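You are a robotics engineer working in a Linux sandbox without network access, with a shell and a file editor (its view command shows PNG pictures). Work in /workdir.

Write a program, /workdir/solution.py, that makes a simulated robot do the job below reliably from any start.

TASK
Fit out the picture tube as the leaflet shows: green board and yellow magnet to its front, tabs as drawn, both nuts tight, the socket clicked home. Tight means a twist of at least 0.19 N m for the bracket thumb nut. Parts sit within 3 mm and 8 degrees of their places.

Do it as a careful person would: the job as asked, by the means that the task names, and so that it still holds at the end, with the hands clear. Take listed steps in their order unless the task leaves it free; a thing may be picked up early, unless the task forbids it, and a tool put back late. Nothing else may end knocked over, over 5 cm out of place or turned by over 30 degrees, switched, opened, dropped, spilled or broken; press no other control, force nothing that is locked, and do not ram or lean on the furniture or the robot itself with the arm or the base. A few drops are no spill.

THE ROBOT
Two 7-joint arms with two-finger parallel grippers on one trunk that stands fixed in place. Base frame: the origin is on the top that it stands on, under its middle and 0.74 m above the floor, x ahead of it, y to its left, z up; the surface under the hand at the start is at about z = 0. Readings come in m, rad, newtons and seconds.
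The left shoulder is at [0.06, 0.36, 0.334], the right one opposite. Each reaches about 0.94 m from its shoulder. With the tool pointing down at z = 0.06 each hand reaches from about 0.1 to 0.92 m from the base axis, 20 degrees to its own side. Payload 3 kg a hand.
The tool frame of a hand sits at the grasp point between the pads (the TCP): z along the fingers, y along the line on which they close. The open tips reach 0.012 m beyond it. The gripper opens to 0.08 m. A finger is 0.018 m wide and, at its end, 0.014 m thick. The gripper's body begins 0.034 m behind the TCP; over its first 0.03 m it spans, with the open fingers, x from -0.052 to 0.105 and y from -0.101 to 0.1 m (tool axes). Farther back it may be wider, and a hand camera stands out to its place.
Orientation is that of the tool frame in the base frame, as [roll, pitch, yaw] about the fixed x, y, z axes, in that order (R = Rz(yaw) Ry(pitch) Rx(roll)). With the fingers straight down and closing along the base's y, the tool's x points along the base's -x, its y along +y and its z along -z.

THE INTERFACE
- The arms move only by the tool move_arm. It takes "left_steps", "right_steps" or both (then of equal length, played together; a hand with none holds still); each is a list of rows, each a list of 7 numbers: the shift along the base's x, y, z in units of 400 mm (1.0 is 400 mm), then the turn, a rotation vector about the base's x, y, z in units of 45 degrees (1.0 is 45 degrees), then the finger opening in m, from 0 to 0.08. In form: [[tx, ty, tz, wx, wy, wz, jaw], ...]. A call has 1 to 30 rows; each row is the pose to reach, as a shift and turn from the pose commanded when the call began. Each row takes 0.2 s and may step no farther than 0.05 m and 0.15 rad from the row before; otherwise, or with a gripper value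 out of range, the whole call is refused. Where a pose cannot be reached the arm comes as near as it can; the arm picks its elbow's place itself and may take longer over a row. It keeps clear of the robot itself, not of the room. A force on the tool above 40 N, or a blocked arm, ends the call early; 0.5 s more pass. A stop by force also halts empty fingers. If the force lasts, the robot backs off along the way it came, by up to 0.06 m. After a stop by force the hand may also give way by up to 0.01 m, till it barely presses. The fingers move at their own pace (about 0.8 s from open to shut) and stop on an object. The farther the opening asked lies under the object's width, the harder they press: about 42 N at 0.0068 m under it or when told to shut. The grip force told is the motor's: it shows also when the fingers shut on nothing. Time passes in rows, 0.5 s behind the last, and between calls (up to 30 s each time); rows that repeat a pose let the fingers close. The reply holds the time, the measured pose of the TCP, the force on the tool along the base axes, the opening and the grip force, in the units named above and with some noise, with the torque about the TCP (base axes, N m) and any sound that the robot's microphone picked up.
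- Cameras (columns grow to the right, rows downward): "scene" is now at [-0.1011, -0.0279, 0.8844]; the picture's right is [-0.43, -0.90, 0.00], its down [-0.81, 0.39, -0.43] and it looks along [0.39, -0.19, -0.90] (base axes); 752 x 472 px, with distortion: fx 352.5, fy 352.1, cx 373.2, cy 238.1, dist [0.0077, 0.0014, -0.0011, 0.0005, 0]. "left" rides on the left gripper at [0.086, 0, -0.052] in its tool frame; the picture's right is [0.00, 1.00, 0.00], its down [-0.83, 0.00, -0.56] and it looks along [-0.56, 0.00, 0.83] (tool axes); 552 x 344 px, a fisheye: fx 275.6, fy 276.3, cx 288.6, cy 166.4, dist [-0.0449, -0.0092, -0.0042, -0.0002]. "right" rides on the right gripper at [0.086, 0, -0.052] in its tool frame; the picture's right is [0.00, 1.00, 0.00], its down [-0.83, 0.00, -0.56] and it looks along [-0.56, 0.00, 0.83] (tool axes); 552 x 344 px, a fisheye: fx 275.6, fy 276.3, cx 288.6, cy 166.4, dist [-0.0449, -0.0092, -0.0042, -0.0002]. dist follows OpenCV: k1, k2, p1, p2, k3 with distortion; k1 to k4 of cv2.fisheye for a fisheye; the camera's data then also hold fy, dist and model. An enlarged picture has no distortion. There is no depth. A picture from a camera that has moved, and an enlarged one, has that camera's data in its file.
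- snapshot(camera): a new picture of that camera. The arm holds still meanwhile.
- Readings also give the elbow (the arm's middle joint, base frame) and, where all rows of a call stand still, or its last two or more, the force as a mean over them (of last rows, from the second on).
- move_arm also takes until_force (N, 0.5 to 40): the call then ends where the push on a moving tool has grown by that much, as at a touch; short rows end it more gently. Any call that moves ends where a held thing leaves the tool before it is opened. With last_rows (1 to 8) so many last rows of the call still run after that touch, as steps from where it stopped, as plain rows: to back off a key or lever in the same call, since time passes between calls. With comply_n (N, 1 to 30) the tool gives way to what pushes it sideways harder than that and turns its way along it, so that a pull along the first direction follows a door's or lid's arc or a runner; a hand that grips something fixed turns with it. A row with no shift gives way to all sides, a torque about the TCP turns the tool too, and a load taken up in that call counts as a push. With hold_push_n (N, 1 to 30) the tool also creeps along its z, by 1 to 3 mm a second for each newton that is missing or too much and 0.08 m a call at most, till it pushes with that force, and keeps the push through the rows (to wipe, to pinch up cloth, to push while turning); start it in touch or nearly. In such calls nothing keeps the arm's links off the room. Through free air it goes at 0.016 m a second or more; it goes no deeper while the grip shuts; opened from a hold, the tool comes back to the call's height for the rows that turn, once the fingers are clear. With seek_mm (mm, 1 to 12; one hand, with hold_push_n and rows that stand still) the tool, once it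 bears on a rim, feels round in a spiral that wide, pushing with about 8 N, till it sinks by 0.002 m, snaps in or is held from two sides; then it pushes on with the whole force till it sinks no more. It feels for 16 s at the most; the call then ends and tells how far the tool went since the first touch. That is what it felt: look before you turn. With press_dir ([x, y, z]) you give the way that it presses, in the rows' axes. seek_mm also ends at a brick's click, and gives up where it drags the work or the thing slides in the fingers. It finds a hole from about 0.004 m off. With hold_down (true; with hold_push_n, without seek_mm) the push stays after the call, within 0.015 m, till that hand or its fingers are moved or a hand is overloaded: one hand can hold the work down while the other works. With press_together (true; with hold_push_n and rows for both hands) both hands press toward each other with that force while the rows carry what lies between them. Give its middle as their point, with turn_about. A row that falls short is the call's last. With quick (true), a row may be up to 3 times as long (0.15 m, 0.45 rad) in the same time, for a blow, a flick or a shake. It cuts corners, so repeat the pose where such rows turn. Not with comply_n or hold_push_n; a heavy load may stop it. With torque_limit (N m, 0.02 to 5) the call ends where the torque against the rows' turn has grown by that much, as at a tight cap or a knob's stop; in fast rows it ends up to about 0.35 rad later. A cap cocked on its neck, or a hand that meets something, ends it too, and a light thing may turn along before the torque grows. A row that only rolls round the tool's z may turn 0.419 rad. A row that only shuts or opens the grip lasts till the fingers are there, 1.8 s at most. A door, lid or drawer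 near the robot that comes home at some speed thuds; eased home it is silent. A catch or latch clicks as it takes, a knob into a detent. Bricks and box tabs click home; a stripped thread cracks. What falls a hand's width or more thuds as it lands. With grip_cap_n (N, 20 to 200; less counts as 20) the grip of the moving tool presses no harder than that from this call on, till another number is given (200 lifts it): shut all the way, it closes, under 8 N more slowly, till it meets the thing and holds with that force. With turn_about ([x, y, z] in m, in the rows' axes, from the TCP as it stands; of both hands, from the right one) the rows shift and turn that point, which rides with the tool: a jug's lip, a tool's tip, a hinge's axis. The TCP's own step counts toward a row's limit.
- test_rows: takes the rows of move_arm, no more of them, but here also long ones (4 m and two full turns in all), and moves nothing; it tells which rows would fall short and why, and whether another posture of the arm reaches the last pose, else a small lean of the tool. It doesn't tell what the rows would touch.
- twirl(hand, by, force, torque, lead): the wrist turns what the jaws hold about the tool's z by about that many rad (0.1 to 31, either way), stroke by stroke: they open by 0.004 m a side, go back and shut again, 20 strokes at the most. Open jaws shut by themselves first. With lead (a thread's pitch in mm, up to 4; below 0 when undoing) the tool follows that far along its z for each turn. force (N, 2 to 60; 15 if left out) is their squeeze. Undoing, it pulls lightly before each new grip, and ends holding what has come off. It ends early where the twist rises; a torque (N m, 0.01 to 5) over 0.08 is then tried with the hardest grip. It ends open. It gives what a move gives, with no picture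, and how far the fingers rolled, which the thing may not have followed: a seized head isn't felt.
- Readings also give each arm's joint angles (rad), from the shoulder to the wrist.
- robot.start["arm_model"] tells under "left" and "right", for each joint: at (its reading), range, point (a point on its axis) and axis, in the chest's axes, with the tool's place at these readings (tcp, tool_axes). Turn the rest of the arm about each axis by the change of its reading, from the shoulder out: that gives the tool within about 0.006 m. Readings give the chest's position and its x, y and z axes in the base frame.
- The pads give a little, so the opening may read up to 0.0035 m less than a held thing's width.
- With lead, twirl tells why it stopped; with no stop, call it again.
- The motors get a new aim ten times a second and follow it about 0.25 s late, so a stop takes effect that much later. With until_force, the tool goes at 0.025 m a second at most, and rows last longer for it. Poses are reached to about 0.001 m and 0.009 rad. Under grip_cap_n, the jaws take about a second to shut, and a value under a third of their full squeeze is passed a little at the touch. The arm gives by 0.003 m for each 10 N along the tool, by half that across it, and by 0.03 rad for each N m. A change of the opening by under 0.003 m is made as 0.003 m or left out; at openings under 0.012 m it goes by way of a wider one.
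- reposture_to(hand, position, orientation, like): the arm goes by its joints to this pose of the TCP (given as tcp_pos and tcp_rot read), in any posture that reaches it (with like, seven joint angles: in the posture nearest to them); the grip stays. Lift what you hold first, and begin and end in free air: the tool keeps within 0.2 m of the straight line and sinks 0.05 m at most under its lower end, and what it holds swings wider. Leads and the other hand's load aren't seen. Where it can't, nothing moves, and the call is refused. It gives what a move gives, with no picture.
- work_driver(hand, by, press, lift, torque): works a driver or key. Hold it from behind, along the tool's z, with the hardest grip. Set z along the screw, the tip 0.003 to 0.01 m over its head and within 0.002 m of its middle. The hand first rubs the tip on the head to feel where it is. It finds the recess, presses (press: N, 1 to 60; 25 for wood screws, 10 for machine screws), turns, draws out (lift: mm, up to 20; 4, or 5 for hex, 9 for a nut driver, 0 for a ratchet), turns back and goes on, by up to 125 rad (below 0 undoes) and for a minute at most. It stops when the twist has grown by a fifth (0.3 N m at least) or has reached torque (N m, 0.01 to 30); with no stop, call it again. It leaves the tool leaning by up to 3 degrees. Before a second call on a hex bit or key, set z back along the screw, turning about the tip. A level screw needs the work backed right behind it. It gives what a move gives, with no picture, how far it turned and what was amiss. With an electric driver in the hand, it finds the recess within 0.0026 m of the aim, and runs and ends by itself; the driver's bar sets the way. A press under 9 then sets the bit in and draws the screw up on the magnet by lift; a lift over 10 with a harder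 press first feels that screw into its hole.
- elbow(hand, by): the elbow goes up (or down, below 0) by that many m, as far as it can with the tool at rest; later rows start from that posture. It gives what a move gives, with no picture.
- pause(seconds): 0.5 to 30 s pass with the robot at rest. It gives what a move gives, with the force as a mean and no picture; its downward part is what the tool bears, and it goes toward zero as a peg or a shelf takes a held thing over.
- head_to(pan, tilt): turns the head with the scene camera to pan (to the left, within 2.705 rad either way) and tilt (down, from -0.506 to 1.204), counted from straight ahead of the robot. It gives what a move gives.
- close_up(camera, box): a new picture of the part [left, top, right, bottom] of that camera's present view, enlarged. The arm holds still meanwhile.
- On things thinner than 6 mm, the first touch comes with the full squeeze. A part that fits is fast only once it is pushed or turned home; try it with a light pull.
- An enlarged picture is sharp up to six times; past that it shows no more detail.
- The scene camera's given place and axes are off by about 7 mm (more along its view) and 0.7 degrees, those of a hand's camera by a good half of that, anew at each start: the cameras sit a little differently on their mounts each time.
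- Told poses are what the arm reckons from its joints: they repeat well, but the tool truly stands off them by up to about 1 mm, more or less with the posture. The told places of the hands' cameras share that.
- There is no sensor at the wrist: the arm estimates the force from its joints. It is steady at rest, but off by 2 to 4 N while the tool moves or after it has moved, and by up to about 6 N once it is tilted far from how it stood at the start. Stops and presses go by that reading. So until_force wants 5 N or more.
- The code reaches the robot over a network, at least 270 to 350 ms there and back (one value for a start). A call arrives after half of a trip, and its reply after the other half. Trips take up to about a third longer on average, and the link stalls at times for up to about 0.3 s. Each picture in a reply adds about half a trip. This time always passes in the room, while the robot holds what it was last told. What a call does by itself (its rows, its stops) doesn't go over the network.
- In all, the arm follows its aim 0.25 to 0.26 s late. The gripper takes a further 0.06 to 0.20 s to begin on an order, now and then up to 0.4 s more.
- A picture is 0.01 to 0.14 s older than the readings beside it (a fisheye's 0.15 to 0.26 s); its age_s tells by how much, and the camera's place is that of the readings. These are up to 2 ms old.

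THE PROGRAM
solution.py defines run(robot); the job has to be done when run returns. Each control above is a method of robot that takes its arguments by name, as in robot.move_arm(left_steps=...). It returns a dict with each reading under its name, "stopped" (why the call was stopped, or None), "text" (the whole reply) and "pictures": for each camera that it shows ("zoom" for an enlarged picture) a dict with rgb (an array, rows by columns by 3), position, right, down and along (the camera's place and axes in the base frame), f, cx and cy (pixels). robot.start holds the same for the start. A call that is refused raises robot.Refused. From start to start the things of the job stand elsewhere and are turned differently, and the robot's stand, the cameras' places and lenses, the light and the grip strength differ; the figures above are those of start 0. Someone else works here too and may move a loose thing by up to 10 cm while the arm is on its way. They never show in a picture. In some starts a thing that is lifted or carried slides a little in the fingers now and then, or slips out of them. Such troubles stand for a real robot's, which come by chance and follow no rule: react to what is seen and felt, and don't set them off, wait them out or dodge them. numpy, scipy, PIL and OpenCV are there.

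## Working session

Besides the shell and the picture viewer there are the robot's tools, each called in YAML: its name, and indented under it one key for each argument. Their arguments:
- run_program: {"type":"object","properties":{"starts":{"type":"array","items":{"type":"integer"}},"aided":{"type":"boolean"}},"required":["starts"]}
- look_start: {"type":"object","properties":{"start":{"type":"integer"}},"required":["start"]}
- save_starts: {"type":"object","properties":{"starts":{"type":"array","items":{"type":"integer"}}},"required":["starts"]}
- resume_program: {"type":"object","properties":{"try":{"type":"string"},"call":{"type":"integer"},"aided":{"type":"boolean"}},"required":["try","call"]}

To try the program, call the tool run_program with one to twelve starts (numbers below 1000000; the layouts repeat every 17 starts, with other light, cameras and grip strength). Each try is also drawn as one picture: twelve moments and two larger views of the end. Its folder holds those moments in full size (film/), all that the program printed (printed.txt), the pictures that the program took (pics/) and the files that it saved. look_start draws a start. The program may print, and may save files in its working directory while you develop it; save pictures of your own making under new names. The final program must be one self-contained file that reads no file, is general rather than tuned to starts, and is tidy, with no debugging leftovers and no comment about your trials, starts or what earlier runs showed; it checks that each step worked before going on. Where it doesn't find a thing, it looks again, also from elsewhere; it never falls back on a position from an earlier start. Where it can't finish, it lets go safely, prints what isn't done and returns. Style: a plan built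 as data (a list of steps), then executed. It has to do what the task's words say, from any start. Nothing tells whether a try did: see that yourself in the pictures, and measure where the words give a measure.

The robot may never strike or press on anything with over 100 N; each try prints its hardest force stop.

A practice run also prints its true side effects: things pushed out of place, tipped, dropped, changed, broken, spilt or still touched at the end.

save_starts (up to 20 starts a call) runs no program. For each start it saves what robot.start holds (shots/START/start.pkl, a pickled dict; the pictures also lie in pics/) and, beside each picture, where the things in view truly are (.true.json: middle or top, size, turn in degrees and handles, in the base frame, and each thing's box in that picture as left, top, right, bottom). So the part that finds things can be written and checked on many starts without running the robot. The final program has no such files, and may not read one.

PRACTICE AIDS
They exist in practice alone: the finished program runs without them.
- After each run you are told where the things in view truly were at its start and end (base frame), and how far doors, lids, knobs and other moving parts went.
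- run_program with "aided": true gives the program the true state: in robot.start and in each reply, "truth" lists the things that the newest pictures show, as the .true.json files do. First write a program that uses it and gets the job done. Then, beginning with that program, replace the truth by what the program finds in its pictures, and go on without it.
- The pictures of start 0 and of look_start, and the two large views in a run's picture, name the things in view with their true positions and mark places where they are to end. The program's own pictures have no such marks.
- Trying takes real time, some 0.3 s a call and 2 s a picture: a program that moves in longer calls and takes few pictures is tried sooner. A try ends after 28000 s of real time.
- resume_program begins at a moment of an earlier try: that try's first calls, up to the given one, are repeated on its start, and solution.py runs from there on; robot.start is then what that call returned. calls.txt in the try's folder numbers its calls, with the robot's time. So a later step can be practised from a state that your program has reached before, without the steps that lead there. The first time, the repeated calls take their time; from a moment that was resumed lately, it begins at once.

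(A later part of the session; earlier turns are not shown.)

```bash
cd /workdir; ls; ls src dev runs; wc -l src/* dev/*.py
```

```text
dev
pics
runs
shots
solution.py
src
start0
dev:
aik.py
base0.py
common.py
kin.py
log.py
mk.sh
mont.py
proto.py
r1.py
r2.py
rect.py
t1.py
t10.py
t11.py
t12.py
t2.py
t3.py
t4.py
t5.py
t6.py
t7.py
t8.py
t9.py
vm.py

runs:
002_start0
003_start0
004_start1
005_start1
006_start8
007_start1
008_start1
009_start1
010_start15
011_start15
012_start15
013_start15
014_start15
015_start15
016_start15
017_start15
018_start15
019_start15
020_start15

src:
a_head.py
b_kin.py
c_arm.py
d_parts.py
g_plan.py
   74 src/a_head.py
  260 src/b_kin.py
  111 src/c_arm.py
  103 src/d_parts.py
   83 src/g_plan.py
   60 dev/aik.py
   39 dev/base0.py
   27 dev/common.py
   32 dev/kin.py
   29 dev/log.py
   12 dev/mont.py
  105 dev/proto.py
    8 dev/r1.py
   17 dev/r2.py
   25 dev/rect.py
   20 dev/t1.py
   18 dev/t10.py
   23 dev/t11.py
   19 dev/t12.py
   17 dev/t2.py
   11 dev/t3.py
   12 dev/t4.py
   12 dev/t5.py
   24 dev/t6.py
   18 dev/t7.py
   15 dev/t8.py
   24 dev/t9.py
   12 dev/vm.py
 1210 total
```

```bash
cd /workdir; cat src/a_head.py src/b_kin.py
```

```text
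"""Fit out the picture tube as its leaflet shows, working with the right arm and its hand camera.

Lengths are in metres and angles in radians, in the robot's base frame. The job is the list PLAN at the end.
"""
from dataclasses import dataclass, field, replace

import cv2
import numpy as np
from scipy import ndimage
from scipy.optimize import least_squares
from scipy.spatial.transform import Rotation

MM = 0.001
DEG = np.pi / 180
UP = np.array([0.0, 0.0, 1.0])


class Failed(Exception):
    """A step did not work."""


class NoWay(Failed):
    """The arm has no free way to a pose."""


class Bumped(Failed):
    """The arm met something."""


def wrap(angle, period=2 * np.pi):
    return (angle + period / 2) % period - period / 2


def heading(azimuth):
    return np.array([np.cos(azimuth), np.sin(azimuth), 0.0])


def azimuth_of(vector):
    return np.arctan2(vector[1], vector[0])


def pose(position=(0, 0, 0), turn=(0, 0, 0)):
    """A 4x4 pose from a position and a rotation vector."""
    T = np.eye(4)
    T[:3, :3] = Rotation.from_rotvec(turn).as_matrix()
    T[:3, 3] = position
    return T


def level(position, azimuth=0.0):
    return pose(position, (0, 0, azimuth))


def shifted(T, shift):
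    return pose(shift) @ T


def apply(T, points):
    return points @ T[:3, :3].T + T[:3, 3]


def turn_between(A, B):
    """The rotation vector, in base axes, that takes the axes of A to those of B."""
    return Rotation.from_matrix(B[:3, :3] @ A[:3, :3].T).as_rotvec()


def tool_pose(position, azimuth, lean=0.0):
    """Fingers down with the camera toward `azimuth`; `lean` tips the wrist away from the camera."""
    T = pose(position)
    T[:3, 0] = heading(azimuth) * np.cos(lean) + UP * np.sin(lean)
    T[:3, 2] = heading(azimuth) * np.sin(lean) - UP * np.cos(lean)
    T[:3, 1] = np.cross(T[:3, 2], T[:3, 0])
    return T


# ---------------------------------------------------------------- the arm's shape

UPPER_ARM, FOREARM, ELBOW_OFFSET, WRIST_OFFSET, WRIST_TO_TCP = 0.316, 0.384, 0.0825, 0.088, 0.207
LINKS = [(0, 0, 0), (0, 0, -1), (0, UPPER_ARM, 1), (ELBOW_OFFSET, 0, 1), (-ELBOW_OFFSET, FOREARM, -1),
         (0, 0, 1), (WRIST_OFFSET, 0, 1)]                   # offset, length and twist in quarter turns
BALLS = np.array([                                          # link, centre in that link's frame, radius
    (0, 0, 0, -.16, .058), (0, 0, -.01, -.11, .06), (0, 0, -.04, -.06, .058), (0, 0, -.03, 0, .056),
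    (0, 0, -.075, 0, .056), (1, 0, 0, .03, .056), (1, 0, 0, .075, .056), (1, 0, -.06, .04, .058),
    (1, 0, -.11, .01, .06), (1, 0, -.16, 0, .058), (2, 0, 0, -.1, .06), (2, .02, .02, -.055, .055),
    (2, .0825, .02, 0, .055), (2, .0825, .058, 0, .054), (3, 0, 0, .02, .055), (3, 0, 0, .058, .054),
    (3, -.06, .055, .02, .055), (3, -.0825, .1, 0, .06), (4, 0, 0, -.23, .06), (4, 0, .03, -.18, .05),
    (4, 0, .07, -.13, .035), (4, 0, .085, -.08, .035), (4, 0, .08, 0, .052), (4, 0, .03, 0, .052),
    (5, 0, 0, .005, .05), (5, .045, 0, 0, .048), (5, .088, .035, 0, .047), (5, .088, -.01, 0, .047),
    (6, 0, 0, .075, .046)])
BALL_LINK, BALL_RADIUS = BALLS[:, 0].astype(int), BALLS[:, 4]
PALM = 0.034                                                # from the TCP back to the gripper's body
SELF_GAP = 0.022                                            # what the arm itself keeps from the robot's body
PAD_MIDDLE = 0.003                                          # from the TCP on to the middle of the pads


def box_points(xs, ys, zs, step):
    """Points on the surface of a box."""
    axes = [np.linspace(a, b, max(2, int(np.ceil(abs(b - a) / step)) + 1)) for a, b in (xs, ys, zs)]
    grid = np.stack(np.meshgrid(*axes, indexing="ij"), -1)
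    outer = np.ones(grid.shape[:3], bool)
    outer[1:-1, 1:-1, 1:-1] = False
    return grid[outer]


HAND_BOXES = np.array([[(-.032, .032), (-.102, .102), (-.058, -PALM)], [(-.032, .032), (-.102, .102), (-.115, -.08)],
                       [(-.052, -.036), (-.016, .016), (-.11, -.044)], [(.074, .108), (-.015, .015), (-.08, -.044)],
                       [(.035, .085), (-.007, .007), (-.12, -.085)]])
HAND_BODY = np.vstack([box_points(*box, step) for box, step in zip(HAND_BOXES, (.0125, .035, .016, .016, .02))])
FINGER = np.vstack([box_points((-.009, .009), (0, .014), (-.006, .011), .009),
                    box_points((-.0105, .0105), (.008, .027), (-.03, -.02), .011)])


def hand_points(jaw, load=None):
    """Points on the hand, and on what it holds, in the tool frame."""
    finger = FINGER + (0, jaw / 2, 0)
    return np.vstack([HAND_BODY, finger, finger * (1, -1, 1)] + ([] if load is None else [load]))


class Kinematics:
    """Joint readings to poses and back, for one arm."""

    def __init__(self, start, hand):
        model = start["arm_model"][hand]
        side = 1 if hand == "right" else -1
        self.shoulder = np.array(model["point"][0]) + start["chest position"]
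        self.low, self.high = np.array(model["range"]).T
        self.sign = np.array([side, 1, side, -1, side, -1, side])
        self.zero = np.array([0, 0, 0, 0, 0, np.pi, 0])
        self.mount, self.flange = pose(self.shoulder), level((0, 0, WRIST_TO_TCP), np.pi)
        self.joints = [pose((offset, 0, 0), (twist * np.pi / 2, 0, 0)) for offset, _, twist in LINKS]

    def frames(self, joints):
        """The seven link frames and the tool frame, for each row of joint readings."""
        angles = np.atleast_2d(joints) * self.sign + self.zero
        T, out = self.mount, []
        for (_, length, _), joint, angle in zip(LINKS, self.joints, angles.T):
            spin = np.tile(np.eye(4), (len(angle), 1, 1))
            spin[:, 0, 0] = spin[:, 1, 1] = np.cos(angle)
            spin[:, 1, 0], spin[:, 0, 1], spin[:, 2, 3] = np.sin(angle), -np.sin(angle), length
            T = T @ joint @ spin
            out.append(T)
        return np.stack(out + [T @ self.flange], 1)

    def tool(self, joints):
        return self.frames(joints)[0, 7]

    def margin(self, joints):
        return np.minimum(joints - self.low, self.high - joints).min(-1)

    def postures(self, T):
        """Postures within the joints' ranges that put the tool at T: closest together where the range runs out."""
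        def dot(a, b):
            return (a * b).sum(-1)

        def mix(angle, a, b):
            return np.cos(angle)[:, None] * a + np.sin(angle)[:, None] * b

        upper, fore = np.hypot(UPPER_ARM, ELBOW_OFFSET), np.hypot(FOREARM, ELBOW_OFFSET)
        bends = np.arctan2(ELBOW_OFFSET, UPPER_ARM), np.arctan2(ELBOW_OFFSET, FOREARM)
        t7 = np.arange(self.low[6], self.high[6], 0.008) * self.sign[6]
        x6, y6 = mix(t7, -T[:3, 0], T[:3, 1]), -T[:3, 2]
        reach = T[:3, 3] + WRIST_TO_TCP * y6 - WRIST_OFFSET * x6 - self.shoulder
        d = np.sqrt(dot(reach, reach))
        out = []
        with np.errstate(invalid="ignore"):
            t4 = np.arccos((upper ** 2 + fore ** 2 - d ** 2) / (2 * upper * fore)) - np.pi - sum(bends)
            cone = np.arccos((fore ** 2 + d ** 2 - upper ** 2) / (2 * fore * d)) + bends[1]
            a, b = dot(x6, reach) / d, dot(y6, reach) / d
            for branch in (1, -1):
                t6 = (np.arctan2(a, b) + branch * np.arccos(np.cos(cone) / np.hypot(a, b)) + 1) % (2 * np.pi) - 1
                z5, x5 = mix(t6, y6, x6), mix(t6, x6, -y6)
                x4 = dot(reach, z5)[:, None] * z5 - reach
                x4 /= np.sqrt(dot(x4, x4))[:, None]
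                t5 = np.arctan2(-dot(x4, np.cross(z5, x5)), dot(x4, x5))
                x3, z3 = mix(t4, x4, -z5), mix(t4, z5, x4)
                for flip in (1, -1):
                    t1, t2 = np.arctan2(flip * z3[:, 1], flip * z3[:, 0]), flip * np.arccos(z3[:, 2])
                    ahead = np.c_[np.cos(t1), np.sin(t1), 0 * t1]
                    t3 = np.arctan2(dot(x3, np.cross(UP, ahead)), dot(x3, mix(t2, ahead, -UP)))
                    out.append((np.c_[t1, t2, t3, t4, t5, t6, t7] - self.zero) * self.sign)
            out = np.vstack(out)
            out = out[self.margin(out) > 0.01]
        way = np.cumsum(abs(np.diff(out, axis=0, prepend=9)).max(1) / np.clip(self.margin(out), 0.03, 0.2))
        return out[np.diff(way.astype(int), prepend=-1) > 0]


# ---------------------------------------------------------------- the room

class Pillar:
    """An upright cylinder that stands on the bench."""

    def __init__(self, centre, radius, top):
        self.centre, self.radius, self.top = np.array(centre[:2], float), radius, top

    def distance(self, p):
        return np.maximum(np.hypot(p[..., 0] - self.centre[0], p[..., 1] - self.centre[1]) - self.radius,
                          p[..., 2] - self.top)


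class Block:
    """A box that stands on the bench; `slope` leans its -x face back by that much for each metre up."""

    def __init__(self, centre, azimuth, half, top, slope=0.0):
        self.centre, self.half, self.top, self.slope = np.array(centre[:2], float), half, top, slope
        self.cos, self.sin, self.radius = np.cos(azimuth), np.sin(azimuth), np.hypot(*half)

    def distance(self, p):
        dx, dy = p[..., 0] - self.centre[0], p[..., 1] - self.centre[1]
        x, y = dx * self.cos + dy * self.sin, dy * self.cos - dx * self.sin
        face = (self.slope * p[..., 2] - x - self.half[0]) / np.hypot(1, self.slope)
        return np.maximum(np.maximum(face, x - self.half[0]), np.maximum(abs(y) - self.half[1], p[..., 2] - self.top))


def nearest(obstacles, points, radii=0.0, within=0.06):
    """For each row of points, the least gap to the obstacles, up to `within`."""
    gap = np.full(len(points), within)
    flat, reach = points.reshape(-1, 3), within + np.max(radii)
    low, high = flat.min(0) - reach, flat.max(0) + reach
    for o in obstacles:
        if o.top > low[2] and np.all(o.centre + o.radius > low[:2]) and np.all(o.centre - o.radius < high[:2]):
            gap = np.minimum(gap, (o.distance(points) - radii).min(1))
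    return gap


class Space:
    """Gaps between the right arm and the room or the robot, and paths that keep them."""

    def __init__(self, kin):
        self.kin, self.random = kin, np.random.default_rng(1)
        foot = kin.shoulder[:2]
        self.body = [Pillar(foot, .068, .14), Block(foot - (.068, 0), 0, (.078, .082), .02),
                     Block(foot - (.07, 0), 0, (.07, .07), .14), Block(foot * (1, -1) + (.1, 0), 0, (.35, .12), 1.1),
                     Pillar((0, 0), .032, .02), Block((-.04, 0), 0, (.076, .01), .088), Pillar((-.02, 0), .03, 1.1)]
        self.room = []

    def hand_gaps(self, tools, hand):
        """For each tool pose, the hand's least gaps to the room and to the robot's fixed body, and its height."""
        points = hand @ tools[:, :3, :3].transpose(0, 2, 1) + tools[:, None, :3, 3]
        room = np.minimum(nearest(self.room, points), points[:, :len(HAND_BODY), 2].min(1) + .003)
        return room, nearest(self.body, points), points[..., 2].min(1)

    def arm_gaps(self, joints):
        """For each posture, the links' least gaps to the room and to the robot."""
        F = self.kin.frames(joints)
        balls = (F[:, BALL_LINK, :3, :3] @ BALLS[:, 1:4, None])[..., 0] + F[:, BALL_LINK][..., :3, 3]
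        moving, outer, inner = BALL_LINK >= 2, BALL_LINK >= 4, BALL_LINK <= 1
        room = np.minimum(nearest(self.room, balls[:, moving], BALL_RADIUS[moving]),
                          (balls[:, moving, 2] - BALL_RADIUS[moving]).min(1))
        apart = np.linalg.norm(balls[:, outer, None] - balls[:, None, inner], axis=-1)
        own = np.minimum(nearest(self.body, balls[:, moving], BALL_RADIUS[moving]),
                         (apart - BALL_RADIUS[outer, None] - BALL_RADIUS[inner]).min((1, 2)))
        near = inner | (BALL_LINK == 4)
        local = (balls[:, near] - F[:, 7, None, :3, 3]) @ F[:, 7, :3, :3]
        outside = np.maximum(HAND_BOXES[:, :, 0] - local[:, :, None], local[:, :, None] - HAND_BOXES[:, :, 1])
        apart = np.linalg.norm(np.maximum(outside, 0), axis=-1).min(2) - BALL_RADIUS[near]
        return room, np.minimum(own, apart.min(1))

    def gaps(self, joints, hand):
        """Least gaps to the room and to the robot, and the height of the hand's lowest point."""
        room, own, height = self.hand_gaps(self.kin.frames(joints)[:, 7], hand)
        return (*np.minimum((room, own), self.arm_gaps(joints)), height)

    def path(self, start, goal, hand):
        """Postures from start to goal with free straight joint moves between them, or None."""
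        ends = np.array(self.gaps([start, goal], hand)).min(1)
        floor = np.array([0, SELF_GAP, 0])
        need = np.minimum((.018, .033, .03), ends - 0.2 * abs(ends - floor) - 0.5 * MM)
        lean = min(np.cos(55 * DEG), -self.kin.frames([start, goal])[:, 7, 2, 2].max() - 0.02)

        def free(a, b):
            q = np.linspace(a, b, int(abs(b - a).max() / 0.035) + 2)[1:]
            for some in (q[::-5], q):
                if (-self.kin.frames(some)[:, 7, 2, 2]).min() < lean:
                    return False
                if np.any(np.array(self.gaps(some, hand)).min(1) < need):
                    return False
            return True

        if free(start, goal):
            return [start, goal]
        trees = [[(start, None)], [(goal, None)]]
        for k in range(900):
            aim = self.sample(start, goal, k)
            reached = []
            for tree in (trees[k % 2], trees[1 - k % 2]):
                node = min(tree, key=lambda n: joint_distance(n[0], aim))
                for _ in range(8):
                    span = abs(aim - node[0]).max()
                    q = node[0] + (aim - node[0]) * min(1, 0.4 / max(span, 1e-9))
                    if span < 1e-9 or not free(node[0], q):
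                        break
                    node = (q, node)
                    tree.append(node)
                reached.append(node)
                if len(reached) == 1:
                    aim = node[0]
            if abs(reached[0][0] - reached[1][0]).max() < 1e-9:
                halves = [unroll(n) for n in (reached if k % 2 == 0 else reached[::-1])]
                return self.shorten(halves[0][::-1] + halves[1][1:], free)
        return None

    def sample(self, start, goal, k):
        """A posture to grow the search toward: mostly one with the tool down, above the way."""
        a, b = self.kin.tool(start), self.kin.tool(goal)
        t = self.random.choice([0, 1, self.random.random()])
        between, spread = start + t * (goal - start), min(0.2, 0.04 + k * 0.002)
        if k % 4 < 3:
            place = a[:3, 3] + t * (b[:3, 3] - a[:3, 3]) + self.random.normal(0, spread, 3) * (1, 1, 0)
            place[2] += self.random.uniform(0, 0.25)
            T = self.kin.tool(between) if k % 4 else tool_pose(place, self.random.uniform(-np.pi, np.pi))
            q = self.kin.postures(pose(place, self.random.normal(0, 0.2, 3)) @ pose(-T[:3, 3]) @ T)
            q = q[self.kin.margin(q) > 0.04]
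            if len(q):
                return q[np.argmin(joint_distance(q, between) + self.random.uniform(0, 8 * spread, len(q)))]
        return np.clip(between + self.random.normal(0, 4 * spread, 7), self.kin.low + 0.04, self.kin.high - 0.04)

    def shorten(self, path, free):
        for _ in range(2):
            short, i = [path[0]], 0
            while i < len(path) - 1:
                i = next(j for j in range(len(path) - 1, i, -1) if j == i + 1 or free(path[i], path[j]))
                short.append(path[i])
            path = [q for a, b in zip(short, short[1:]) for q in np.linspace(a, b, 4, endpoint=False)] + short[-1:]
            path.reverse()
        return short[::-1]


def joint_distance(a, b):
    return np.linalg.norm((a - b) * (1, 1, 1, 1, .7, .7, .35), axis=-1)


def unroll(node):
    return [] if node is None else [node[0]] + unroll(node[1])
```

```bash
cd /workdir; cat src/c_arm.py src/d_parts.py src/g_plan.py
```

```text
# ---------------------------------------------------------------- driving the arm

class Arm:
    """The right arm: its last readings, straight moves, and free moves by its joints."""

    def __init__(self, robot):
        self.robot = robot
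        self.kin = Kinematics(robot.start, "right")
        self.space = Space(self.kin)
        self.jaw, self.load = 0.08, None
        self.note(robot.start)

    def note(self, reply):
        self.T = pose(reply["right_tcp_pos"], Rotation.from_euler("xyz", reply["right_tcp_rot"]).as_rotvec())
        self.joints = np.array(reply["right_joint angles"])
        self.width, self.force = reply["right_width"], np.array(reply["right_contact_force"])
        self.stopped, self.text = reply["stopped"], reply["text"]
        return reply

    def play(self, rows, **options):
        """Run rows of (shift, turn, opening), given from the present pose."""
        steps = [[*map(float, np.r_[np.array(shift) / 0.4, np.array(turn) / (np.pi / 4), jaw])]
                 for shift, turn, jaw in rows]
        self.jaw = rows[-1][2]
        return self.note(self.robot.move_arm(right_steps=steps, **options))

    def glide(self, goal, jaw=None, step=0.03, settle=0, **options):
        """Move the tool in a straight line to the pose `goal`."""
        shift, turn = goal[:3, 3] - self.T[:3, 3], turn_between(self.T, goal)
        n = int(np.clip(np.ceil(max(np.linalg.norm(shift) / step, np.linalg.norm(turn) / 0.12)), 1, 30 - settle))
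        parts = [*np.arange(1, n + 1) / n] + [1] * settle
        return self.play([(shift * t, turn * t, self.jaw if jaw is None else jaw) for t in parts], **options)

    def nudge(self, shift, **options):
        return self.glide(shifted(self.T, shift), **options)

    def set_jaw(self, opening, **options):
        return self.play([((0, 0, 0), (0, 0, 0), opening)] * 2, **options)

    def hop(self, joints):
        T = self.kin.tool(joints)
        self.note(self.robot.reposture_to(hand="right", position=T[:3, 3].tolist(), like=joints.tolist(),
                                          orientation=Rotation.from_matrix(T[:3, :3]).as_euler("xyz").tolist()))

    def hops(self, a, b):
        """Cut a straight joint move into hops on which the tool keeps near a straight line."""
        way = self.kin.frames(np.linspace(a, b, 9))[:, 7, :3, 3]
        bow = np.linalg.norm(way - np.linspace(way[0], way[-1], 9), axis=1).max()
        if bow < 0.08 and min(way[0, 2], way[-1, 2]) - way[:, 2].min() < 0.02 and abs(b - a)[:6].max() < 1.7:
            return [b]
        return self.hops(a, (a + b) / 2) + self.hops((a + b) / 2, b)

    def travel(self, goal):
        """Go to the posture `goal` through free air; after a touch, go back and give that way up."""
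        for _ in range(3):
            path = self.space.path(self.joints, goal, hand_points(max(self.jaw, self.width), self.load))
            if path is None:
                break
            try:
                for q in [q for a, b in zip(path, path[1:]) for q in self.hops(a, b)]:
                    before = self.joints
                    self.hop(q)
                    if self.stopped:
                        self.hop(before)
                        raise Bumped("the arm was stopped on its way")
                    if abs(self.joints - q).max() > 0.3:
                        break
                else:
                    return
            except self.robot.Refused:
                continue
        raise NoWay("no free way for the arm")

    def course(self, poses, hand, near=None, keep=3):
        """The easiest postures at the first of `poses` from which the others follow smoothly: [(score, joints)].

        The score is the least room that the way leaves to the joints' ends, the robot and the things around.
        """
        def ease(room, own, *_):
            return np.minimum((own - SELF_GAP) * 11, (room - .0015) * 25)

        limit, layers = min(0.2, ease(*self.space.hand_gaps(np.array(poses), hand)).min()), []
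        for T in poses:
            q = self.kin.postures(T) if limit > 0 else []
            if not len(q):
                return []
            layers.append((q, np.minimum(np.minimum(ease(*self.space.arm_gaps(q)), self.kin.margin(q)), limit)))
        q, score = layers[-1]
        for before, here in layers[-2::-1]:
            close = abs(before[:, None] - q[None]).max(-1) < 0.5
            q, score = before, np.minimum(here, np.where(close, score, -1).max(1))
        q, score = q[score > 0], score[score > 0]
        score = score + 0.1 * self.kin.margin(q)
        if near is not None:
            score = score - 0.012 * joint_distance(q, near)
        found = []
        for k in np.argsort(-score):
            if len(found) < keep and all(joint_distance(q[k], other) > 1 for _, other in found):
                found.append((score[k], q[k]))
        return found

    def reach(self, poses):
        """Go to the first of `poses`, in a posture from which the others can follow."""
        for _, joints in self.course(poses, hand_points(max(self.jaw, self.width)), self.joints):
            try:
                return self.travel(joints)
            except NoWay:
                continue
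        raise NoWay("the arm can't get there")


# ---------------------------------------------------------------- the things

@dataclass(frozen=True)
class Part:
    """A part's frame sits in the middle of its underside, with x along its tab, board, magnet or length."""
    name: str
    radius: float                   # half the width at which it is gripped
    height: float
    nose: tuple = None              # what stands out along x: (reach, half width)
    foot: float = 0.0               # radius at the underside, where that is wider
    grip_height: float = 0.0        # least height of the pads' middle over the underside
    symmetry: int = 0               # how many turns look alike; 0 where any does
    lies_at: float = 0.0            # height of the underside where it is laid out
    free: float = np.pi             # how far the closing line may turn from square to the nose
    entry: float = .172             # height at which its underside meets the tube

    def opening(self):
        return 2 * self.radius + .016

    def outline(self):
        """Points on the part, in its own frame."""
        if self is BRACKET:
            return box_points((-.078, .078), (-.019, .019), (0, self.height), .02)
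        rim = np.array([heading(a) for a in np.arange(12) * np.pi / 6])
        points = [rim * max(self.radius, self.foot), rim * self.radius + UP * self.height]
        if self.nose:
            points.append(box_points((self.radius, self.nose[0]), (-self.nose[1], self.nose[1]), (0, self.height), 1))
        return np.vstack(points)

    def obstacles(self, T):
        top = T[2, 3] + self.height
        if self is BRACKET:
            return [Block(T[:3, 3], azimuth_of(T[:3, 0]), (.078, .019), top)]
        found = [Pillar(T[:3, 3], max(self.radius, self.foot), top)]
        if self.nose:
            middle = apply(T, np.array([self.nose[0] / 2, 0, 0]))
            found.append(Block(middle, azimuth_of(T[:3, 0]), (self.nose[0] / 2, self.nose[1]), top))
        return found


CUSHION = Part("rubber cushion ring", .021, .008)
YOKE = Part("deflection yoke", .023, .032, nose=(.028, .012), foot=.027, grip_height=.027, symmetry=1, free=38 * DEG)
BRACKET = Part("yoke bracket", .019, .005, grip_height=.005, symmetry=2, lies_at=.014, free=DEG)
NUT = Part("bracket thumb nut", .013, .014, grip_height=.012, entry=.129)
RED = Part("red centring ring", .017, .008, nose=(.031, .005), symmetry=1, free=44 * DEG)
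BLUE = Part("blue centring ring", .017, .008, nose=(.031, .005), symmetry=1, free=44 * DEG)
MAGNET = Part("focus magnet", .0225, .014)
TRAP = Part("ion trap", .0145, .010, nose=(.0255, .008), symmetry=1, free=26 * DEG)
SOCKET = Part("neck socket", .013, .018, grip_height=.016, symmetry=8)

# The tube's frame sits on the bench under the neck, with x to its front.
STAND = (-.055, .061, .080)         # back, front and half width
NECK_RADIUS, CAP_TOP, PIN_TOP = .010, .164, .172
POST_SPAN, POST_TOP, STUD_TOP = .066, .108, .130
HOVER = .06                         # how far over a part the hand comes and goes


def tube_obstacles(T, stack=()):
    """The tube on its stand; `stack` lists the fitted parts as (part, pose)."""
    turn, centre = azimuth_of(T[:3, 0]), T[:3, 3]
    found = [Block(centre, turn, (.058, .080), .008), Block(centre, turn, (.044, .057), .038),
             Block(centre, turn, (.034, .044), .055), Pillar(centre, .022, .068),
             Pillar(centre, NECK_RADIUS, CAP_TOP), Pillar(centre, .006, PIN_TOP)]
    for side in (-1, 1):
        post = apply(T, np.array([0, side * POST_SPAN, 0]))
        found += [Pillar(post, .0055, POST_TOP), Pillar(post, .003, STUD_TOP)]
    return found + [o for part, at in stack for o in part.obstacles(at)]


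@dataclass(frozen=True)
class Grip:
    """How the tool stands on a part: the camera's side from the part's x, the lean, and the shift to that side."""
    side: float
    lean: float
    slide: float = 0.0

    def pad_drop(self):
        """How far the pads' lowest corner hangs under their middle."""
        return .009 * (np.cos(self.lean) + abs(np.sin(self.lean)))

    def height_on(self, part):
        """Height of the pads' middle over the part's underside, with the whole hand clear of the bench."""
        body = (HAND_BODY - (0, 0, PAD_MIDDLE)) @ tool_pose((0, 0, 0), 0, self.lean)[2, :3]
        return max(part.grip_height, max(self.pad_drop() + .001, .002 - body.min()) - part.lies_at)

    def tool_on(self, part):
        """The tool's pose in the part's frame."""
        T = tool_pose(heading(self.side) * self.slide + UP * self.height_on(part), self.side, self.lean)
        return shifted(T, -PAD_MIDDLE * T[:3, 2])

    def suits(self, part):
        """Whether the pads get enough of the part, and keep off its tab, board or magnet."""
        overlap = part.height - self.height_on(part) + self.pad_drop()
        return overlap > .0045 and abs(wrap(self.side, np.pi)) <= part.free

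    def lowest(self, part, seat):
        """How low the hand can bring the part's underside before the gripper's body nears the tube's pins."""
        if part in (BRACKET, NUT):
            return seat
        palm = apply(self.tool_on(part), np.array([0, 0, -PALM]))
        over = palm[2] + (np.hypot(*palm[:2]) - .006) * np.tan(self.lean)
        return max(seat, PIN_TOP + .004 - over)

# ---------------------------------------------------------------- choosing grips

@dataclass
class Thing:
    """A part and where it was last seen."""
    part: Part
    T: np.ndarray


def alike(part, T):
    """The poses in which a part looks as it does at T."""
    n = part.symmetry or 12
    return [T @ level((0, 0, 0), k * 2 * np.pi / n) for k in range(n)]


class Grips:
    """Finds grips in which the arm can both take a part and bring it to its place."""

    def __init__(self, arm):
        self.arm = arm

    def score(self, tools, jaw, load=None):
        found = self.arm.course(tools, hand_points(jaw, load), keep=1)
        return found[0][0] if found else 0

    def at_bench(self, part, T, grip):
        tool = T @ grip.tool_on(part)
        return self.score([shifted(tool, UP * HOVER), shifted(tool, UP * HOVER / 2), tool], part.opening())

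    def at_tube(self, part, goal, grip):
        tool = goal @ grip.tool_on(part)
        heights = np.linspace(part.entry + .008, grip.lowest(part, goal[2, 3]) + .006, 3)
        return self.score([shifted(tool, UP * (z - goal[2, 3])) for z in heights], 2 * part.radius + .008)

    def for_tube(self, part, goal):
        """Grips that can fit a part at `goal`, each with its score and the goal's pose that goes with it."""
        if part is NUT:
            options = [(goal, Grip(0, 0))]
        elif part is BRACKET:
            options = [(T, Grip(0, lean * DEG, slide)) for T in alike(part, goal) for lean in (35, 40, 45)
                       for slide in (-.05, -.06)]
        else:
            toward = azimuth_of(self.arm.kin.shoulder - goal[:3, 3])
            sides = [wrap(toward + a * DEG - azimuth_of(goal[:3, 0])) for a in range(-60, 61, 15)]
            options = [(goal, Grip(side, lean * DEG)) for side in sides for lean in (35, 40, 45)]
            if part.symmetry != 1:
                options = [(goal @ level((0, 0, 0), g.side), replace(g, side=0)) for _, g in options]
        scored = [(self.at_tube(part, T, g), T, g) for T, g in options if g.suits(part)]
        return sorted([s for s in scored if s[0] > 0], key=lambda s: -s[0])

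    def direct(self, part, T, fits):
        """The best of `fits` in which the part can be taken from T: (score, pose to take it at, grip, goal)."""
        best, tried = (0, None, None, None), set()
        for fit, goal, grip in fits:
            if fit > best[0] and grip not in tried:
                tried.add(grip)
                for at in alike(part, T):
                    score = min(fit, self.at_bench(part, at, grip))
                    if score > best[0]:
                        best = (score, at, grip, goal)
        return best

    def by_way_of(self, part, T, fits, spots):
        """A grip and a spot to lay the part on, from where it can be fitted: (score, pose, grip, spot)."""
        takes = [(self.at_bench(part, T, grip) - 0.03 * grip.lean, grip)
                 for lean in (0, 20, 35, 50) for side in range(0, 360, 20)
                 for grip in [Grip(side * DEG, lean * DEG)] if grip.suits(part)]
        takes = sorted([t for t in takes if t[0] > 0], key=lambda t: -t[0])[:6]
        best = (0, None, None, None)
        for spot in spots:
            for turn in range(0, 360, 30):
                laid = level(spot, turn * DEG)
                for take, grip in takes:
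                    if take > best[0]:
                        score = min(take, self.at_bench(part, laid, grip))
                        if score > best[0]:
                            score = min(score, self.direct(part, laid, fits[:6])[0])
                        if score > best[0]:
                            best = (score, T, grip, laid)
                if best[0] > 0.9 * min([t[0] for t in takes[:1]] + [fits[0][0]]):
                    return best
        return best
```

```bash
cd /workdir; cat dev/log.py dev/proto.py dev/common.py dev/mk.sh dev/vm.py
```

```text
# ---------------------------------------------------------------- development log
import pickle, time
np.set_printoptions(precision=4, suppress=True, linewidth=220)
class Logged:
    def __init__(s, robot):
        s.r=robot; s.start=robot.start; s.Refused=robot.Refused; s.n=0; s.truth={}; s.tag=''; s.shots=[]; s.learn(robot.start)
    def learn(s,o):
        for t in o.get('truth') or []:
            k=t['name']
            if k=='bracket thumb nut':
                old=[q for q in s.truth if q.startswith(k)]
                near=[q for q in old if np.linalg.norm(np.subtract(s.truth[q]['centre'],t['centre']))<0.02]
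                k=near[0] if near else k+str(len(old))
            s.truth[k]=t
    def __getattr__(s,name):
        f=getattr(s.r,name)
        def call(**kw):
            t=time.time()
            try: o=f(**kw)
            except s.Refused as e:
                print('   REFUSED',name,str(e)[:200],np.round(kw.get('like',[]),2).tolist()); raise
            s.n+=1; s.learn(o)
            extra=[l for l in o['text'].split('\n') if not l.startswith(('left','right_','chest','head','time','right joints allow')) and 'of its own' not in l]
            if name in('snapshot','close_up'): print('   #%d %s %s'%(s.n,name,s.tag),flush=True)
            elif 'right_tcp_pos' in o:
                print('   #%d %s t=%.0f (%.1f) p=%s w=%.4f F=%s Tz=%s'%(s.n,name[:6],o['time_s'],time.time()-t,o['right_tcp_pos'],o['right_width'],o['right_contact_force'],o['right_ft_torque'][2]),*(['q=%s'%np.round(o['right_joint angles'],2).tolist()] if name=='reposture_to' else []),o['stopped'] or '',*extra,flush=True)
            return o
        return call
WALL=Block((1.24,-0.3),0,(0.5,1.5),1.5)
PARTS={p.name:p for p in (CUSHION,YOKE,BRACKET,NUT,RED,BLUE,MAGNET,TRAP,SOCKET)}
def part_pose(t):
    p=PARTS[t['name']]; az=(t['yaw']-(0 if p is BRACKET else 90))*DEG
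    c=np.array(t['centre'],float); c[2]=t['foot_top_z'][0]
    if p.nose: c-=heading(az)*(p.nose[0]-max(p.radius,p.foot))/2
    return level(c,az)
def project(c,P):
    v=np.atleast_2d(P)-c['position']; x,y,z=v@c['right'],v@c['down'],v@c['along']
    r=np.hypot(x,y)+1e-12; t=np.arctan2(r,z); k=c['dist']
    d=t*(1+k[0]*t**2+k[1]*t**4+k[2]*t**6+k[3]*t**8)/r
    return np.c_[c['cx']+c['f']*x*d,c['cy']+c['fy']*y*d]
class Job:
    def __init__(s,robot):
        s.r=robot; s.arm=Arm(robot); s.G=Grips(s.arm); s.stack=[]; s.lens=None; s.fixed=[]; s.things=[]; s.log=[]
    def zoom(s,P,half,tag):
        s.r.tag=tag
        if s.lens is None:
            c=s.r.snapshot(camera='right')['pictures']['right']; s.lens=c; s.Tl=s.arm.T
        c=s.lens; M=s.Tl@np.linalg.inv(s.arm.T); Q=apply(M,np.array(P,float))
        u=project(c,Q)[0]; h=min(171,c['f']*half/np.linalg.norm(Q-c['position'])); u=np.clip(u,[h,h],[552-h,344-h])
        o=s.r.close_up(camera='right',box=[float(x) for x in (u[0]-h,u[1]-h,u[0]+h,u[1]+h)])
        s.keep(o,tag); return o
    def keep(s,o,tag):
        pic=list(o['pictures'].values())[0]
        pickle.dump(dict(pic=pic,T=s.arm.T,tag=tag,truth=o.get('truth'),width=s.arm.width,joints=s.arm.joints),open('v%03d_%s.pkl'%(s.r.n,tag),'wb'))
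    def snap(s,tag):
        s.r.tag=tag; o=s.r.snapshot(camera='right'); s.lens=o['pictures']['right']; s.Tl=s.arm.T; s.keep(o,tag)
    def room(s,without=None):
        s.arm.space.room=s.fixed+tube_obstacles(s.tube,s.stack)+[o for t in s.things if t is not without for o in t.part.obstacles(t.T)]
    def survey(s):
        st=s.r.start; A=s.arm
        d=np.array([0.42,0.36,0.35])-st['left_tcp_pos']; n=int(np.linalg.norm(d)/0.045)+1
        s.r.move_arm(left_steps=[[*map(float,d*(i+1)/n/0.4),0,0,0,0.08] for i in range(n)])
        A.space.room=[WALL,Block((0.3,-0.3),0,(0.5,0.8),0.18),Block((0.6,-0.3),0,(0.16,0.8),0.27,0.5),Block((0.45,-0.95),0,(0.16,0.35),0.27,0.5)]
        for k,(p,az,lean) in enumerate([((0.30,-0.56,0.33),180,35),((0.28,-0.13,0.33),180,35),((0.55,-0.35,0.35),0,0)]):
            A.reach([tool_pose(p,az*DEG,lean*DEG)]); s.snap('survey%d'%k)
        tr=s.r.truth; c=tr['picture tube']['centre']; ty=c[1]; s.tube=level((0.257,ty,0),np.pi)
        s.things=[Thing(PARTS[t['name']],part_pose(t)) for t in tr.values() if t['name'] in PARTS]
        s.fixed=[WALL,Block((0.125,ty-0.323),0,(0.135,0.055),0.105),Block((0.15,ty-0.6),0,(0.1,0.2),0.11),Block((0.414,ty-0.565),0,(0.097,0.21),0.265,0.5),Block((0.564,ty+0.63),0,(0.097,0.21),0.265,0.5)]
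        t=tr['picture tube leaflet']; s.fixed.append(Block(t['centre'],(t['yaw']+90)*DEG,(0.097,0.21),0.265,0.5))
        t=tr['bracket rest']; s.fixed.append(Block(t['centre'],t['yaw']*DEG,(0.022,0.045),0.014))
        print([t.part.name for t in s.things]); s.room()
    def take(s,th,at,grip):
        A=s.arm; part=th.part; tool=at@grip.tool_on(part); k=part.name.split()[-2]
        A.set_jaw(part.opening())
        s.room(); A.reach([shifted(tool,UP*HOVER),shifted(tool,UP*HOVER/2)]); s.room(th)
        s.zoom(at[:3,3],0.1 if part is BRACKET else 0.045,'pre_'+k)
        A.glide(shifted(tool,UP*0.012)); A.glide(tool,until_force=10)
        A.set_jaw(0.0405 if part is CUSHION else 0)
        A.nudge(UP*HOVER); A.load=apply(np.linalg.inv(grip.tool_on(part)),part.outline())
        s.things=[t for t in s.things if t is not th]
    def lay(s,part,spot,grip):
        A=s.arm; tool=spot@grip.tool_on(part)
        A.reach([shifted(tool,UP*HOVER),shifted(tool,UP*HOVER/2)])
        A.glide(shifted(tool,UP*0.012)); A.glide(tool,until_force=8); A.set_jaw(part.opening()); A.load=None; A.nudge(UP*HOVER)
        th=Thing(part,spot); s.things.append(th); return th
    def fetch(s,part,goal):
        th=[t for t in s.things if t.part is part][0]; s.room(th); ty=s.tube[1,3]
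        fits=s.G.for_tube(part,goal); d=s.G.direct(part,th.T,fits); print(part.name,'direct',d[0],d[2],fits[0][0])
        if d[0]<min(0.06,0.7*fits[0][0]) and part is not BRACKET:
            grid=np.array([(x,y,0) for x in np.arange(0.2,0.43,0.02) for y in np.arange(ty-0.25,ty+0.35,0.02)])
            gap=nearest(s.arm.space.room,grid[:,None],0,0.12); gap[np.hypot(grid[:,0]-.06,grid[:,1]+.36)<0.3]=0
            w=s.G.by_way_of(part,th.T,fits,[th.T[:3,3],grid[np.argmax(gap)]]); print(' by way',w[0],w[2])
            if w[0]>d[0]:
                s.take(th,w[1],w[2]); th=s.lay(part,w[3],w[2]); s.room(th); d=s.G.direct(part,th.T,fits)
        s.take(th,d[1],d[2]); return d[2],d[3]
    def fit(s,part,z,a):
        A=s.arm; k=part.name.split()[-2]
        goal=s.tube@level((0,0,z),a*DEG)
        grip,goal=s.fetch(part,goal); tool=goal@grip.tool_on(part)
        at=lambda h: shifted(tool,UP*(h-z))
        low=grip.lowest(part,z)
        back=-heading(azimuth_of(tool[:3,0]))*(0.0 if part is BRACKET else part.radius+0.018)+(heading(azimuth_of(tool[:3,1]))*0.035 if part is BRACKET else 0)
        A.reach([shifted(at(part.entry+0.008),back),at(part.entry+0.008),at((part.entry+low)/2)])
        s.zoom(goal[:3,3]*(1,1,0)+UP*0.175+back/2,0.1 if part is BRACKET else 0.055,'beside_'+k)
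        A.glide(at(part.entry+0.008))
        s.zoom(goal[:3,3]*(1,1,0)+UP*0.175,0.1 if part is BRACKET else 0.04,'over_'+k)
        A.glide(at(low-(0.004 if low==z else 0)),until_force=25 if part is SOCKET else 8,step=0.005)
        print('  underside at',A.T[2,3]-tool[2,3]+z,'low',low)
        s.zoom(goal[:3,3]*(1,1,0)+UP*low,0.1 if part is BRACKET else 0.04,'down_'+k)
        A.set_jaw(part.opening()); A.load=None
        A.glide(at(part.entry+0.008))
        o=s.zoom(goal[:3,3],0.1 if part is BRACKET else 0.045,'done_'+k)
        print('  truth',[(t['centre'],t['yaw'],t['tilt'],t['foot_top_z']) for t in o['truth'] if t['name']==part.name])
        s.stack.append((part,goal)); s.room()

    def nut(s,side,z):
        A=s.arm; part=NUT; p=apply(s.tube,np.array([0,side*POST_SPAN,z])); goal=level(p,azimuth_of(p-s.tube[:3,3]))
        grip,goal=s.fetch(part,goal); tool=goal@grip.tool_on(part); at=lambda h: shifted(tool,UP*(h-z))
        A.reach([at(part.entry+0.005),at(z+0.008)])
        s.zoom(p*(1,1,0)+UP*0.13,0.04,'over_nut')
        A.glide(at(z),until_force=6,step=0.003); print('  underside at',A.T[2,3]-tool[2,3]+z)
        s.zoom(p*(1,1,0)+UP*0.13,0.04,'down_nut')
        A.load=None
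        return at
def resumed(robot,n,stack):
    """a Job for a resumed try on layout n"""
    st=pickle.load(open('/workdir/shots/%d/start.pkl'%n,'rb')) if 'arm_model' not in robot.start else robot.start
    robot.start={**st,**robot.start}
    J=Job(Logged(robot)); ty={0:-.4,1:-.25,2:-.45,3:-.4,4:-.25,5:-.35,6:-.4,7:-.35,8:-.35,9:-.35,10:-.4,11:-.35,12:-.35,13:-.45,14:-.35,15:-.45,16:-.35}[n]
    J.tube=level((0.257,ty,0),np.pi)
    J.fixed=[WALL,Block((0.125,ty-0.323),0,(0.135,0.055),0.105),Block((0.15,ty-0.6),0,(0.1,0.2),0.11),Block((0.414,ty-0.565),0,(0.097,0.21),0.265,0.5),Block((0.564,ty+0.63),0,(0.097,0.21),0.265,0.5),Block((0.56,ty+0.05),0,(0.11,0.21),0.265,0.5)]
    J.stack=[(p,J.tube@level((0,0,z),a*DEG)) for p,z,a in stack]; J.room(); J.arm.jaw=J.arm.width
    return J
import pickle,time,json,sys,os,glob
exec(''.join(open(f).read() for f in sorted(glob.glob('/workdir/src/[a-y]_*.py'))))
np.set_printoptions(precision=3,suppress=True,linewidth=200)
PARTS={p.name:p for p in (CUSHION,YOKE,BRACKET,NUT,RED,BLUE,MAGNET,TRAP,SOCKET)}
class Fake:
    class Refused(Exception): pass
    def __init__(s,n): s.start=pickle.load(open(f'/workdir/shots/{n}/start.pkl','rb'))
def part_pose(t):
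    p=PARTS[t['name']]; az=(t['yaw']-(0 if p is BRACKET else 90))*DEG
    c=np.array(t['centre'],float); c[2]=t['foot_top_z'][0] if 'foot_top_z' in t else p.lies_at
    if p.nose: c-=heading(az)*(p.nose[0]-max(p.radius,p.foot))/2
    return level(c,az)
def truth(n):
    T={}
    for c in ['scene','right','left']:
        for t in json.load(open(f'/workdir/shots/{n}/pics/000_{c}.true.json'))['things']: T[(t['name'],tuple(t['centre']))]=t
    return list(T.values())
TY={0:-.4,1:-.25,2:-.45,3:-.4,4:-.25,5:-.35,6:-.4,7:-.35,8:-.35,9:-.35,10:-.4,11:-.35,12:-.35,13:-.45,14:-.35,15:-.45,16:-.35}
def fixed_room(things,ty):
    room=[Block((0.125,ty-0.323),0,(0.135,0.055),0.105),Block((0.15,ty-0.6),0,(0.1,0.2),0.11),Block((0.414,ty-0.565),0,(0.097,0.21),0.265,0.5)]
    for t in things:
        if t['name']=='picture tube leaflet': room.append(Block(t['centre'],(t['yaw']+90)*DEG,(0.097,0.21),0.265,0.5))
        if t['name']=='bracket rest': room.append(Block(t['centre'],t['yaw']*DEG,(0.022,0.045),0.014))
    return room
def all_truth(n):
    """things of a layout"""
    return truth(n)
#!/bin/bash
# mk.sh extra files... -> solution.py
cd /workdir; cat src/[a-y]_*.py "$@" > solution.py; python3 -c "import ast;ast.parse(open('/workdir/solution.py').read())"
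import sys,pickle,glob,numpy as np
from PIL import Image, ImageDraw
def vm(files,cols=4,size=400,out='/workdir/pics/a.png'):
    n=len(files); rows=(n+cols-1)//cols
    W=Image.new('RGB',(size*min(cols,n),size*rows))
    for i,f in enumerate(files):
        im=Image.fromarray(pickle.load(open(f,'rb'))['pic']['rgb']) if f.endswith('pkl') else Image.open(f).convert('RGB')
        k=size/max(im.size); im=im.resize((int(im.size[0]*k),int(im.size[1]*k)),Image.LANCZOS)
        ImageDraw.Draw(im).text((3,3),f.split('/')[-1][:-4],fill=(255,255,0))
        W.paste(im,((i%cols)*size,(i//cols)*size))
    W.save(out)
if __name__=='__main__': vm(sys.argv[3:],int(sys.argv[1]),int(sys.argv[2]))
```

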